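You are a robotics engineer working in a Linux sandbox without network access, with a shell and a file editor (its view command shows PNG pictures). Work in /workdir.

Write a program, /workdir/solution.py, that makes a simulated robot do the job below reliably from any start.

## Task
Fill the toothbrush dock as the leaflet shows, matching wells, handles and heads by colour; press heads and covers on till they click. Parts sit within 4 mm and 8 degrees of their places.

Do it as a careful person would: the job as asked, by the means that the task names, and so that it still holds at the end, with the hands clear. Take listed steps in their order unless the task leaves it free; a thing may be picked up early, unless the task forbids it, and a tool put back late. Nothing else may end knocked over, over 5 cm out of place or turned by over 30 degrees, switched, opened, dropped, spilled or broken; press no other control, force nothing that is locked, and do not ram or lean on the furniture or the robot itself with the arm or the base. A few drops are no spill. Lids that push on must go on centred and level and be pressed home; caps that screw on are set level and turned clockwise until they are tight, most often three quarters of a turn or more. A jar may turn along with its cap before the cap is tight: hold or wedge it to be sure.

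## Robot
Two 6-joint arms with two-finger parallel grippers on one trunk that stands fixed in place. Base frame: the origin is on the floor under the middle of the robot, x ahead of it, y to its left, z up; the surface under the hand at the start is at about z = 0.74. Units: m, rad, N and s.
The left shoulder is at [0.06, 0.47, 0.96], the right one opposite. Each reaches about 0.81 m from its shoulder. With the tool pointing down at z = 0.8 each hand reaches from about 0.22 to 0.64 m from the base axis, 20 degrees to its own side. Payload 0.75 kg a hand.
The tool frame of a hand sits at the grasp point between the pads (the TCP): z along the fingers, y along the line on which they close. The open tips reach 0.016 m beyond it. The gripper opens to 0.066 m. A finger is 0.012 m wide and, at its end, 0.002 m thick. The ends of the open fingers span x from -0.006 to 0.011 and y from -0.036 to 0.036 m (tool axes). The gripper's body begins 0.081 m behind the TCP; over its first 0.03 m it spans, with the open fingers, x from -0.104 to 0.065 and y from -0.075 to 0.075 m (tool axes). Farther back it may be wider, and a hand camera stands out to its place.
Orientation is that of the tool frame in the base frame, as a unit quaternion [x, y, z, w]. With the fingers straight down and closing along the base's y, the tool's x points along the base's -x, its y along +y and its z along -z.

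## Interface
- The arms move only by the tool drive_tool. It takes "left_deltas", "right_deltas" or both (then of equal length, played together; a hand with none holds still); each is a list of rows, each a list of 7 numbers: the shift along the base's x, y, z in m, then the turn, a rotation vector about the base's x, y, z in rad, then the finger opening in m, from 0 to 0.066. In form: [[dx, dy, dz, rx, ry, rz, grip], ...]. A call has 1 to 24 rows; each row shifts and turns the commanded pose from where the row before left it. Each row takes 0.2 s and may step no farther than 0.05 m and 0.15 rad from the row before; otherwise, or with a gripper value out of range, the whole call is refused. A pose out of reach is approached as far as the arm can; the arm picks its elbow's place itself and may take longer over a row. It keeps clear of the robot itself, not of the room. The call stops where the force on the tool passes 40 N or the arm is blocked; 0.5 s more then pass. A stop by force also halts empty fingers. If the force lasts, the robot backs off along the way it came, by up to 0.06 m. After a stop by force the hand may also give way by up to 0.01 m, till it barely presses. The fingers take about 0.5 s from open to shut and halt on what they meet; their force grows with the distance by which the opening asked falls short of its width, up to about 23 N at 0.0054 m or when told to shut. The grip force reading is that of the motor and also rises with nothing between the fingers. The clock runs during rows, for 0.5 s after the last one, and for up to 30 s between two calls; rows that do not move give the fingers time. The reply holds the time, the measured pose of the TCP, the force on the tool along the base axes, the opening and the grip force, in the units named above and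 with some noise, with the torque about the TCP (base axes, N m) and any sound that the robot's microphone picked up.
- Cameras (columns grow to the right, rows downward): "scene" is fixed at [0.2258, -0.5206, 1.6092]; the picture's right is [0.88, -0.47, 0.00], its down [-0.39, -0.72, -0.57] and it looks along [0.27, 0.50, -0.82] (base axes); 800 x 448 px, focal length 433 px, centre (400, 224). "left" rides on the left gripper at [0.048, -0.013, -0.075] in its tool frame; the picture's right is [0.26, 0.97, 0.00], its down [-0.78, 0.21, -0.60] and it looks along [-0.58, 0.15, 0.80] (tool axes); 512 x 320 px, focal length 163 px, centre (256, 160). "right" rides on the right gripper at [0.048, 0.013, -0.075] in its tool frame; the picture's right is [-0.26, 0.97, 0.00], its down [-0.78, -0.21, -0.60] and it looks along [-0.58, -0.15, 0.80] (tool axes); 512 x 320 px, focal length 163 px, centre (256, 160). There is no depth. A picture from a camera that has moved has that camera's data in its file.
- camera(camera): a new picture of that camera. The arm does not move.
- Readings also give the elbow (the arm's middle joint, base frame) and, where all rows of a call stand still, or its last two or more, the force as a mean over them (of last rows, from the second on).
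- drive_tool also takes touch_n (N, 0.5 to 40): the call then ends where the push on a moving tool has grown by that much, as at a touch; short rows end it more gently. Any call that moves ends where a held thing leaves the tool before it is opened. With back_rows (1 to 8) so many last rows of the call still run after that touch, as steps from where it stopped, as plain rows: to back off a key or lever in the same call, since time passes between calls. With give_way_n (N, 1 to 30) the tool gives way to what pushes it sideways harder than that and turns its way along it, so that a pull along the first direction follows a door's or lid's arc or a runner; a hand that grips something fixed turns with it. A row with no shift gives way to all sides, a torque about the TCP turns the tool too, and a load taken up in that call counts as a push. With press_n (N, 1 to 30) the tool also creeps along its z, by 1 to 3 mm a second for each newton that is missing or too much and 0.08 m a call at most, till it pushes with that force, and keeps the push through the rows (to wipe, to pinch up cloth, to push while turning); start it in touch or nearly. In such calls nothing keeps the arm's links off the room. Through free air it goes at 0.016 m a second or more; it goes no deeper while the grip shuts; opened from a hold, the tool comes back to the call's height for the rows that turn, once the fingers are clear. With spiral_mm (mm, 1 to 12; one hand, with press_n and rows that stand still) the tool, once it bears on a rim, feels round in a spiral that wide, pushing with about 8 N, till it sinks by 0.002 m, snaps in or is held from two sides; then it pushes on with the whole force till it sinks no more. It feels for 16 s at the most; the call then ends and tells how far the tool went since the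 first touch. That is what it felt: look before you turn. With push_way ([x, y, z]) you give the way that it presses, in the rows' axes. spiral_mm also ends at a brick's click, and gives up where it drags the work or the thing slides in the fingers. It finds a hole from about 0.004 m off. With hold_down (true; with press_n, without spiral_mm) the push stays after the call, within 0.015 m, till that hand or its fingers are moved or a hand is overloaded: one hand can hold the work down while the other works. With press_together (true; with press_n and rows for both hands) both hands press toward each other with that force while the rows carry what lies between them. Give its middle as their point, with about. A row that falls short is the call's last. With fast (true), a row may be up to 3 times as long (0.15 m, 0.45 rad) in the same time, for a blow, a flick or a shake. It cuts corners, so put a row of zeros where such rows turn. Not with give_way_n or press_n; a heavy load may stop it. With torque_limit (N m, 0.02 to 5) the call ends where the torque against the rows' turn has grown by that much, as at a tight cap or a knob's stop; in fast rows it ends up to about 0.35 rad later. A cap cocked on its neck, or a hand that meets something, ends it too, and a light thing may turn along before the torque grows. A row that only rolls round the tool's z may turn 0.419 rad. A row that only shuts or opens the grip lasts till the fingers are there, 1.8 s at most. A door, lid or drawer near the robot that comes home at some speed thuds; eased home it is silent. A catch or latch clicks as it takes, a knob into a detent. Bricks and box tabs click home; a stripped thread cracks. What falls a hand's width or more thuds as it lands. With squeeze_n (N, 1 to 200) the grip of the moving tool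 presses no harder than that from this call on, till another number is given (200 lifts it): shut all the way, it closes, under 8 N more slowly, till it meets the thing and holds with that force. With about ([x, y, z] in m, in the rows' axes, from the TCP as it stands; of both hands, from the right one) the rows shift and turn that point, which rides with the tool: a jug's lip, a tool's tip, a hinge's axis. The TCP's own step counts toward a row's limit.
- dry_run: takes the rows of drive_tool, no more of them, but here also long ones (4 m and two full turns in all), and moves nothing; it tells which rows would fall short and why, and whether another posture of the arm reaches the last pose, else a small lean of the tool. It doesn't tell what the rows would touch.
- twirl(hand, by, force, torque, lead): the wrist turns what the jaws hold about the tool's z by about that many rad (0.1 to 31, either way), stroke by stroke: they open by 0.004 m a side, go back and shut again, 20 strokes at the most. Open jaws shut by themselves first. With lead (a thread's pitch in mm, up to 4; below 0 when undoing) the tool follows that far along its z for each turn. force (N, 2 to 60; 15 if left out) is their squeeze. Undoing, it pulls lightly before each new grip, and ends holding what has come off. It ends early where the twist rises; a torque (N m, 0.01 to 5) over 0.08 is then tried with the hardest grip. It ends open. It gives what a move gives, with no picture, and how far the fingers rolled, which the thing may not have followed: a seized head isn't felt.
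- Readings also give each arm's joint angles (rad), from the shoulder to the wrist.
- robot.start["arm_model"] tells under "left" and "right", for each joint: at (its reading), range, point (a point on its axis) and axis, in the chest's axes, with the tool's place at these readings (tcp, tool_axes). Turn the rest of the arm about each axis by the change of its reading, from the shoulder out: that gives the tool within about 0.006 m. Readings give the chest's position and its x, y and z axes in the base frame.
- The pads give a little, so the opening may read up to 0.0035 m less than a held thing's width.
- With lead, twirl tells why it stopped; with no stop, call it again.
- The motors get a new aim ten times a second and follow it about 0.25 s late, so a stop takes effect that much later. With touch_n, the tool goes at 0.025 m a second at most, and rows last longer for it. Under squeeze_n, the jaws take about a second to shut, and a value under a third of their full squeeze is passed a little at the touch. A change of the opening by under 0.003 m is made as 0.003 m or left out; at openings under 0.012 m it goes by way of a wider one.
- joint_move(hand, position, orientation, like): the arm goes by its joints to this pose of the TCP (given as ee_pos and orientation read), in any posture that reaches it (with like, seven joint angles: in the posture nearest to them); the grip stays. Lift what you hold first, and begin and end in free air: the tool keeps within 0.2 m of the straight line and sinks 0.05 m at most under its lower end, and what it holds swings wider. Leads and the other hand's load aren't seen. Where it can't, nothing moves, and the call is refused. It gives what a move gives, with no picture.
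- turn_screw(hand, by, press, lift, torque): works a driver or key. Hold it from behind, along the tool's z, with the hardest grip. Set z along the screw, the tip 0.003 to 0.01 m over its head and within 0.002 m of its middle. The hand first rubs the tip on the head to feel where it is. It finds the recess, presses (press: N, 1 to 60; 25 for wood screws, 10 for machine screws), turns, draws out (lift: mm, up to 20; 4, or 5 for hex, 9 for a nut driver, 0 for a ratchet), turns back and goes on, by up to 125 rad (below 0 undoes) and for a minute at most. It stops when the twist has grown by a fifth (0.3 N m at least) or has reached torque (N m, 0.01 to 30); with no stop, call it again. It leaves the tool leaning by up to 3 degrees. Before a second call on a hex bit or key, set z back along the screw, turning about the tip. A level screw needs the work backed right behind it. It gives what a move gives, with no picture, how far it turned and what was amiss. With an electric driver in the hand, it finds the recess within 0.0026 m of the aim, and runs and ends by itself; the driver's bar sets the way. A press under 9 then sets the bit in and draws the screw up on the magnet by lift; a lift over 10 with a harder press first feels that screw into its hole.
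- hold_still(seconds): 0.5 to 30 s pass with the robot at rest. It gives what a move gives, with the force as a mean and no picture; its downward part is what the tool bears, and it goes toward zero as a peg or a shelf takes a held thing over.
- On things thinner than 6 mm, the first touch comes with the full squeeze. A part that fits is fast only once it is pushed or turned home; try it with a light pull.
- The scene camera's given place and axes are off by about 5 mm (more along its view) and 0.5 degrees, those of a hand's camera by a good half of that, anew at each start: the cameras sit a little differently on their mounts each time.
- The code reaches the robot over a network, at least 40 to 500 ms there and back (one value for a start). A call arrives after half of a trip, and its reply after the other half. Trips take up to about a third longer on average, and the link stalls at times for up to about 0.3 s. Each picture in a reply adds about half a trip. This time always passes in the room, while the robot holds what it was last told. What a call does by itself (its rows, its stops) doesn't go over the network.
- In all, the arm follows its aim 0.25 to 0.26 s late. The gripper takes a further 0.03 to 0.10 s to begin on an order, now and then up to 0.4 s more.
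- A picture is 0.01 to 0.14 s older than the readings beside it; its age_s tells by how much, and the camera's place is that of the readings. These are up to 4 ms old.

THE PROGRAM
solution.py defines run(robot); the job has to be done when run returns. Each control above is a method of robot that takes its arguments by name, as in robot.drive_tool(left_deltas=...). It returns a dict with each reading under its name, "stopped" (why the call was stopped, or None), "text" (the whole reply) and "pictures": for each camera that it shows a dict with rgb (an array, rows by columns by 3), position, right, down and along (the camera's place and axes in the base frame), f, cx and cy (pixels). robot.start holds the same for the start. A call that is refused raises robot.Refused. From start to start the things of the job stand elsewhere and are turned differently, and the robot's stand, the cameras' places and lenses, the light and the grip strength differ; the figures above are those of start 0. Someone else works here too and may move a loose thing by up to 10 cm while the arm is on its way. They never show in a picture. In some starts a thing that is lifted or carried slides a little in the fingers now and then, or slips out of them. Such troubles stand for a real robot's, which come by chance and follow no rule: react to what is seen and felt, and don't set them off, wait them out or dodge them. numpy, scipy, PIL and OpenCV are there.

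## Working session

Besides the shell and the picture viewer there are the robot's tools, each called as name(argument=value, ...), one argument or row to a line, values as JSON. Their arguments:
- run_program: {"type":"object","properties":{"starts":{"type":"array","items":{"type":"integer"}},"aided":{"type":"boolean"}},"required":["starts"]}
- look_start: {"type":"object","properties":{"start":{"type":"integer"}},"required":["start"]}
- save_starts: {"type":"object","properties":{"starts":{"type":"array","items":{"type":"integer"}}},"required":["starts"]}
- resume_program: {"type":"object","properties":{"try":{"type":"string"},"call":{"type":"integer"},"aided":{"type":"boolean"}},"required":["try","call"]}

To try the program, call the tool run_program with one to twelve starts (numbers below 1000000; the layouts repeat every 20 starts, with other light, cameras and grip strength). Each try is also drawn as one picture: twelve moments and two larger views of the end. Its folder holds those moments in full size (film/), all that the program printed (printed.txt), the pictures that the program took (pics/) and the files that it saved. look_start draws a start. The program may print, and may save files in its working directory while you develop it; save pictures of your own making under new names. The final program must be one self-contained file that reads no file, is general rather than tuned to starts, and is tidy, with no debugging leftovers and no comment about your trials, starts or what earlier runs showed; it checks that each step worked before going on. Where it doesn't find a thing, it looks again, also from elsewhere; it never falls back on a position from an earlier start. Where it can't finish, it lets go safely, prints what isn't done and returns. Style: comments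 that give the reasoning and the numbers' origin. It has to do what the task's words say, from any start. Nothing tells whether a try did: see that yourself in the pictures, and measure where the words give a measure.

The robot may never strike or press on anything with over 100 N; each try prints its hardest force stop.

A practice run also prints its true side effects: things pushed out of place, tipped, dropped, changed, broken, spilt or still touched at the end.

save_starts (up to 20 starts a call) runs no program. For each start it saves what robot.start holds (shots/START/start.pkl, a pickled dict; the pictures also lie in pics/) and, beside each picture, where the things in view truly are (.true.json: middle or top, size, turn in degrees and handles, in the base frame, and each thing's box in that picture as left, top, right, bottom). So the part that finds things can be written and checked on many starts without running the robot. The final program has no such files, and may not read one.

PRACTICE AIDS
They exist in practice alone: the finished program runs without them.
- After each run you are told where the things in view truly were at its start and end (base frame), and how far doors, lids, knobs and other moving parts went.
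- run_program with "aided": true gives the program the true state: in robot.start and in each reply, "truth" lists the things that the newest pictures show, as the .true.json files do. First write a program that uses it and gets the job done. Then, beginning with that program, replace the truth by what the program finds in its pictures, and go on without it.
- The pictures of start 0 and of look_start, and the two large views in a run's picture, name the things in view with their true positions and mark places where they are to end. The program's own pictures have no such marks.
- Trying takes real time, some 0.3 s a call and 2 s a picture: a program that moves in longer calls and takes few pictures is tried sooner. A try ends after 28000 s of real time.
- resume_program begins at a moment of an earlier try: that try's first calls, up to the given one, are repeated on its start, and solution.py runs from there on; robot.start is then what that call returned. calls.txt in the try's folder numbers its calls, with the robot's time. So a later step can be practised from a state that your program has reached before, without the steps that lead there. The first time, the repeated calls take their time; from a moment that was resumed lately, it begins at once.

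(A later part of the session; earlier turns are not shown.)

View /workdir/work/z1.png

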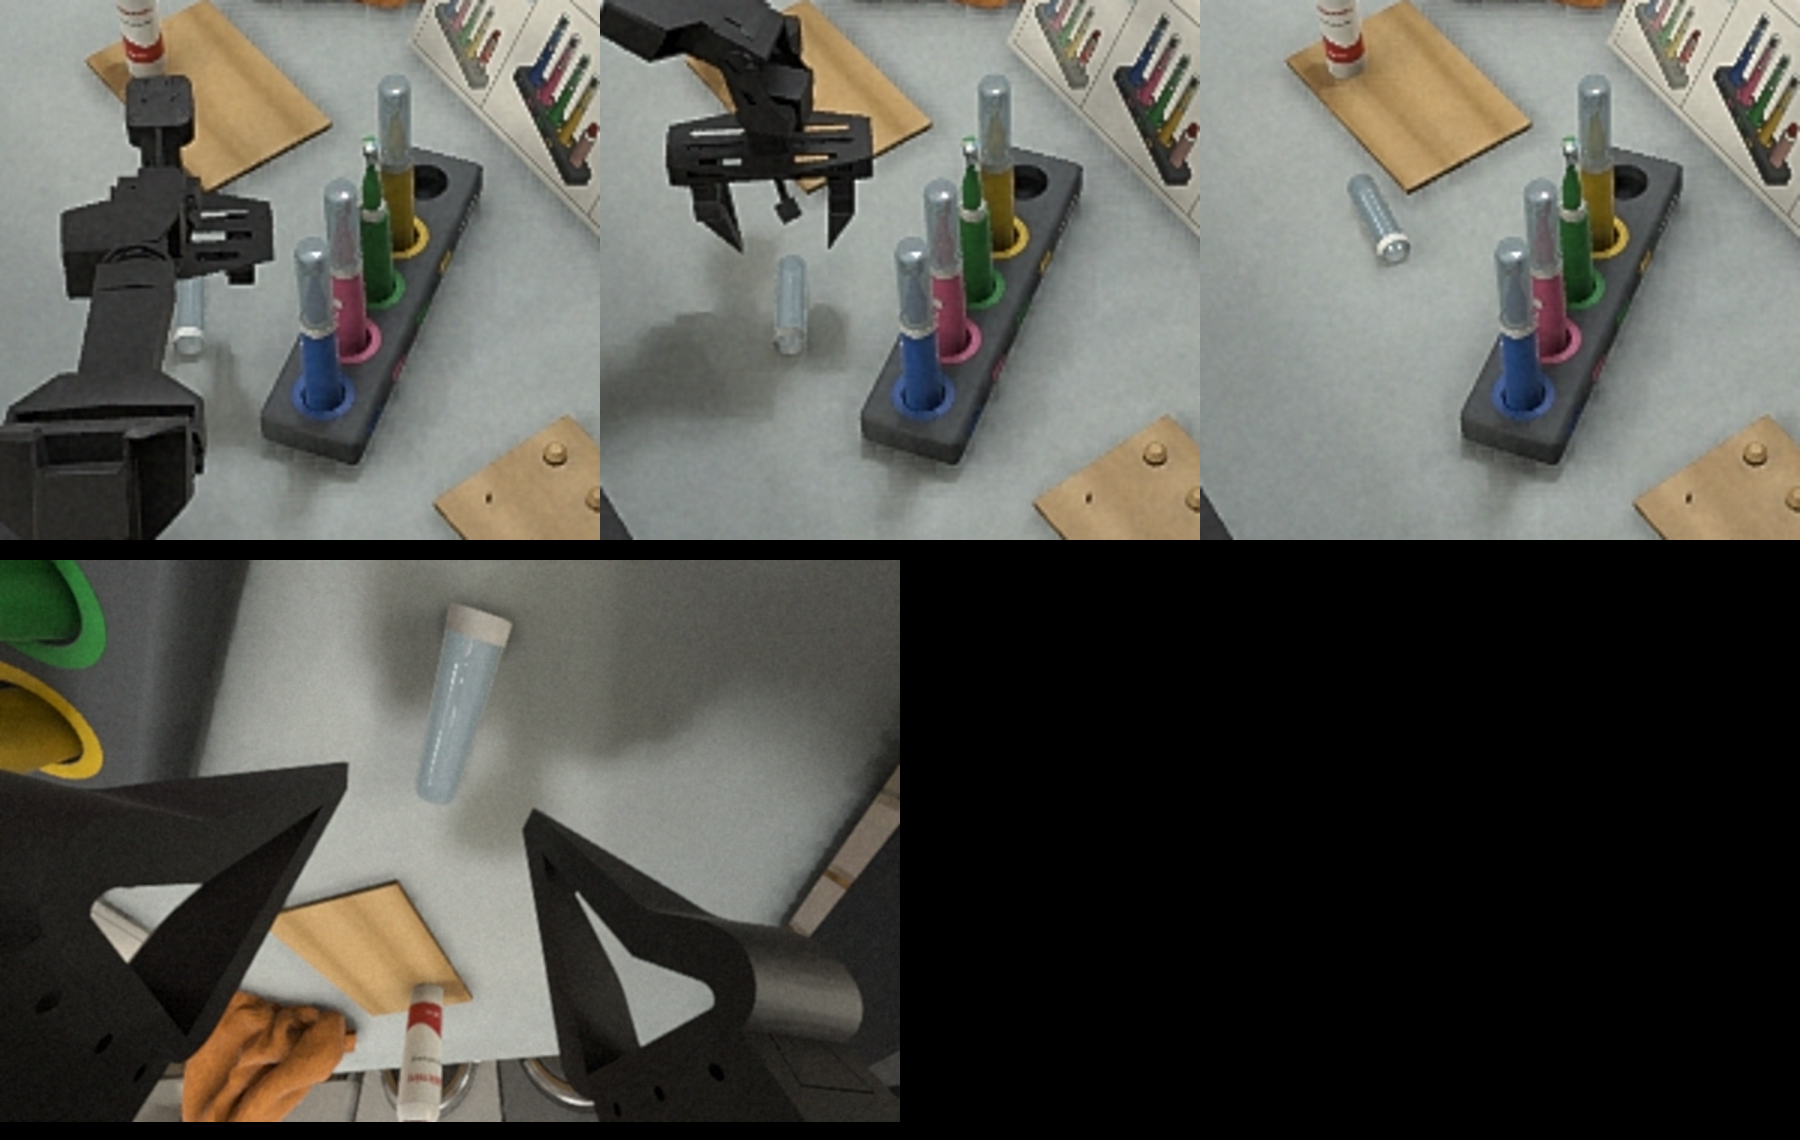

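```bash
cd /workdir; python3 - <<'E'
import numpy as np
# true end places from the run reports: dock x y turn; blue, pink, green, yellow handle; pump (mm)
D="""1412 493 67 37 401 -2 445 30 489 64 532 97 582 136
1413 551 80 -7 436 95 493 87 546 80 601 74 662 65
1414 494 15 -35 399 80 444 50 489 19 535 -13 587 -49
1415 514 87 144 609 20 564 52 518 84 474 116 423 153
1416 544 48 33 448 -14 493 16 539 45 585 74 638 109
1417 537 25 -169 651 45 596 36 542 26 488 15 426 5
1418 514 84 160 621 44 570 63 518 83 468 102 408 123
1419 510 3 -149 608 61 561 33 515 6 467 -24 413 -54
1420 539 15 -27 437 68 486 42 534 17 584 -7 639 -37
1422 491 146 -169 605 169 551 158 496 148 442 137 381 124
1425 541 59 170 655 40 599 49 546 59 490 67 429 77
1427 518 88 126 586 -5 554 40 520 84 489 129 452 179
2001 514 8 37 421 -61 466 -27 510 6 553 39 603 77
2003 586 147 -86 578 260 581 206 586 151 591 97 594 35
2004 513 62 -157 620 107 569 85 517 65 466 43 410 19
2006 547 49 -141 636 120 594 86 551 52 509 17 459 -22
2008 581 9 -92 586 124 583 70 580 14 578 -41 575 -103
2009 607 56 -75 577 166 591 115 606 61 620 9 636 -51
2010 562 19 11 451 -2 503 8 558 18 611 28 673 40
2011 528 75 -111 570 182 550 131 529 80 509 28 486 -29
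2005 539 59 171 653 39 597 49 543 59 489 68 429 78
2013 549 79 -7 434 93 489 88 545 80 599 73 660 66
2023 587 152 -86 579 266 582 213 586 157 591 102 595 39
2028 581 9 -93 585 124 584 69 581 14 578 -41 576 -103"""
W=np.array([-115,-60,-5,50,112]); out={}
for l in D.split('\n'):
    v=list(map(float,l.split())); a=np.radians(v[3])
    out[int(v[0])]=round(float(np.linalg.norm(np.reshape(v[4:],(5,2))-v[1:3]-np.outer(W,[np.cos(a),np.sin(a)]),axis=1).max()),1)
print(out, 'worst', max(out.values()))
E
for d in runs/032_* runs/033_*; do cmp -s $d/solution.py solution.py || echo differs $d; done; cmp solution.py work/final_v2.py && echo "tested file in place"; cat runs/03[23]_*/printed.txt | sed 's/stopped in row.*left the tool.*/held thing left the tool/' | sort | uniq -c; grep -l "looking again" runs/03[23]_*/printed.txt | wc -l; python3 -m pyflakes solution.py 2>&1 | head -3; grep -nE '#.*(start|trial|practice|layout|earlier|run[s ])' solution.py | head
```

```text
{1412: 1.7, 1413: 1.6, 1414: 1.4, 1415: 2.1, 1416: 1.5, 1417: 2.2, 1418: 1.3, 1419: 1.4, 1420: 1.2, 1422: 1.5, 1425: 2.2, 1427: 0.9, 2001: 1.7, 2003: 1.7, 2004: 1.2, 2006: 1.4, 2008: 2.1, 2009: 1.3, 2010: 2.1, 2011: 1.9, 2005: 2.1, 2013: 1.7, 2023: 1.4, 2028: 2.0} worst 2.2
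tested file in place
      1 looking again, since a handle is missing or out of reach
      1 looking again, since the blue handle is not where it was
      2 looking again, since the cover does not go in
      2 looking again, since the cover is not in the fingers
      6 looking again, since the cover is not where it was
      1 looking again, since the dock is not where it was
      3 looking again, since the right arm fell short: held thing left the tool
      1 looking again, since the right hand cannot reach
      1 looking again, since the right hand finds no free way
     24 the dock is filled
12
python3.13: No module named pyflakes
77:# The arm as robot.start["arm_model"] describes it: waist, shoulder, elbow and a spherical wrist. The right arm mirrors
905:    # The dock's grey body runs on for 100 mm beyond the rings at the pump's end, and for 35 mm at the other.
```

View /workdir/runs/033_start2023/film.png

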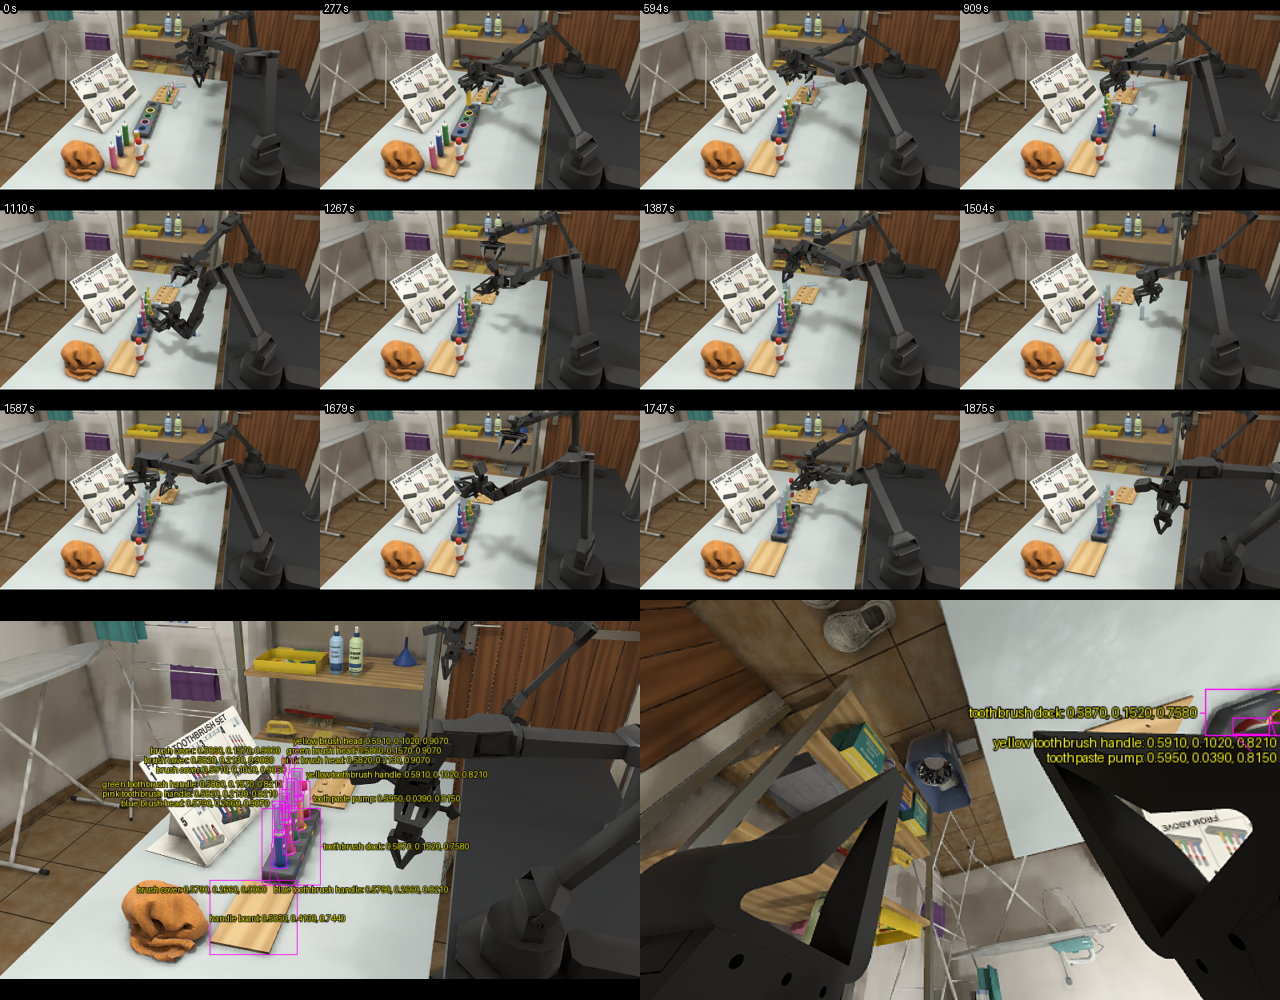

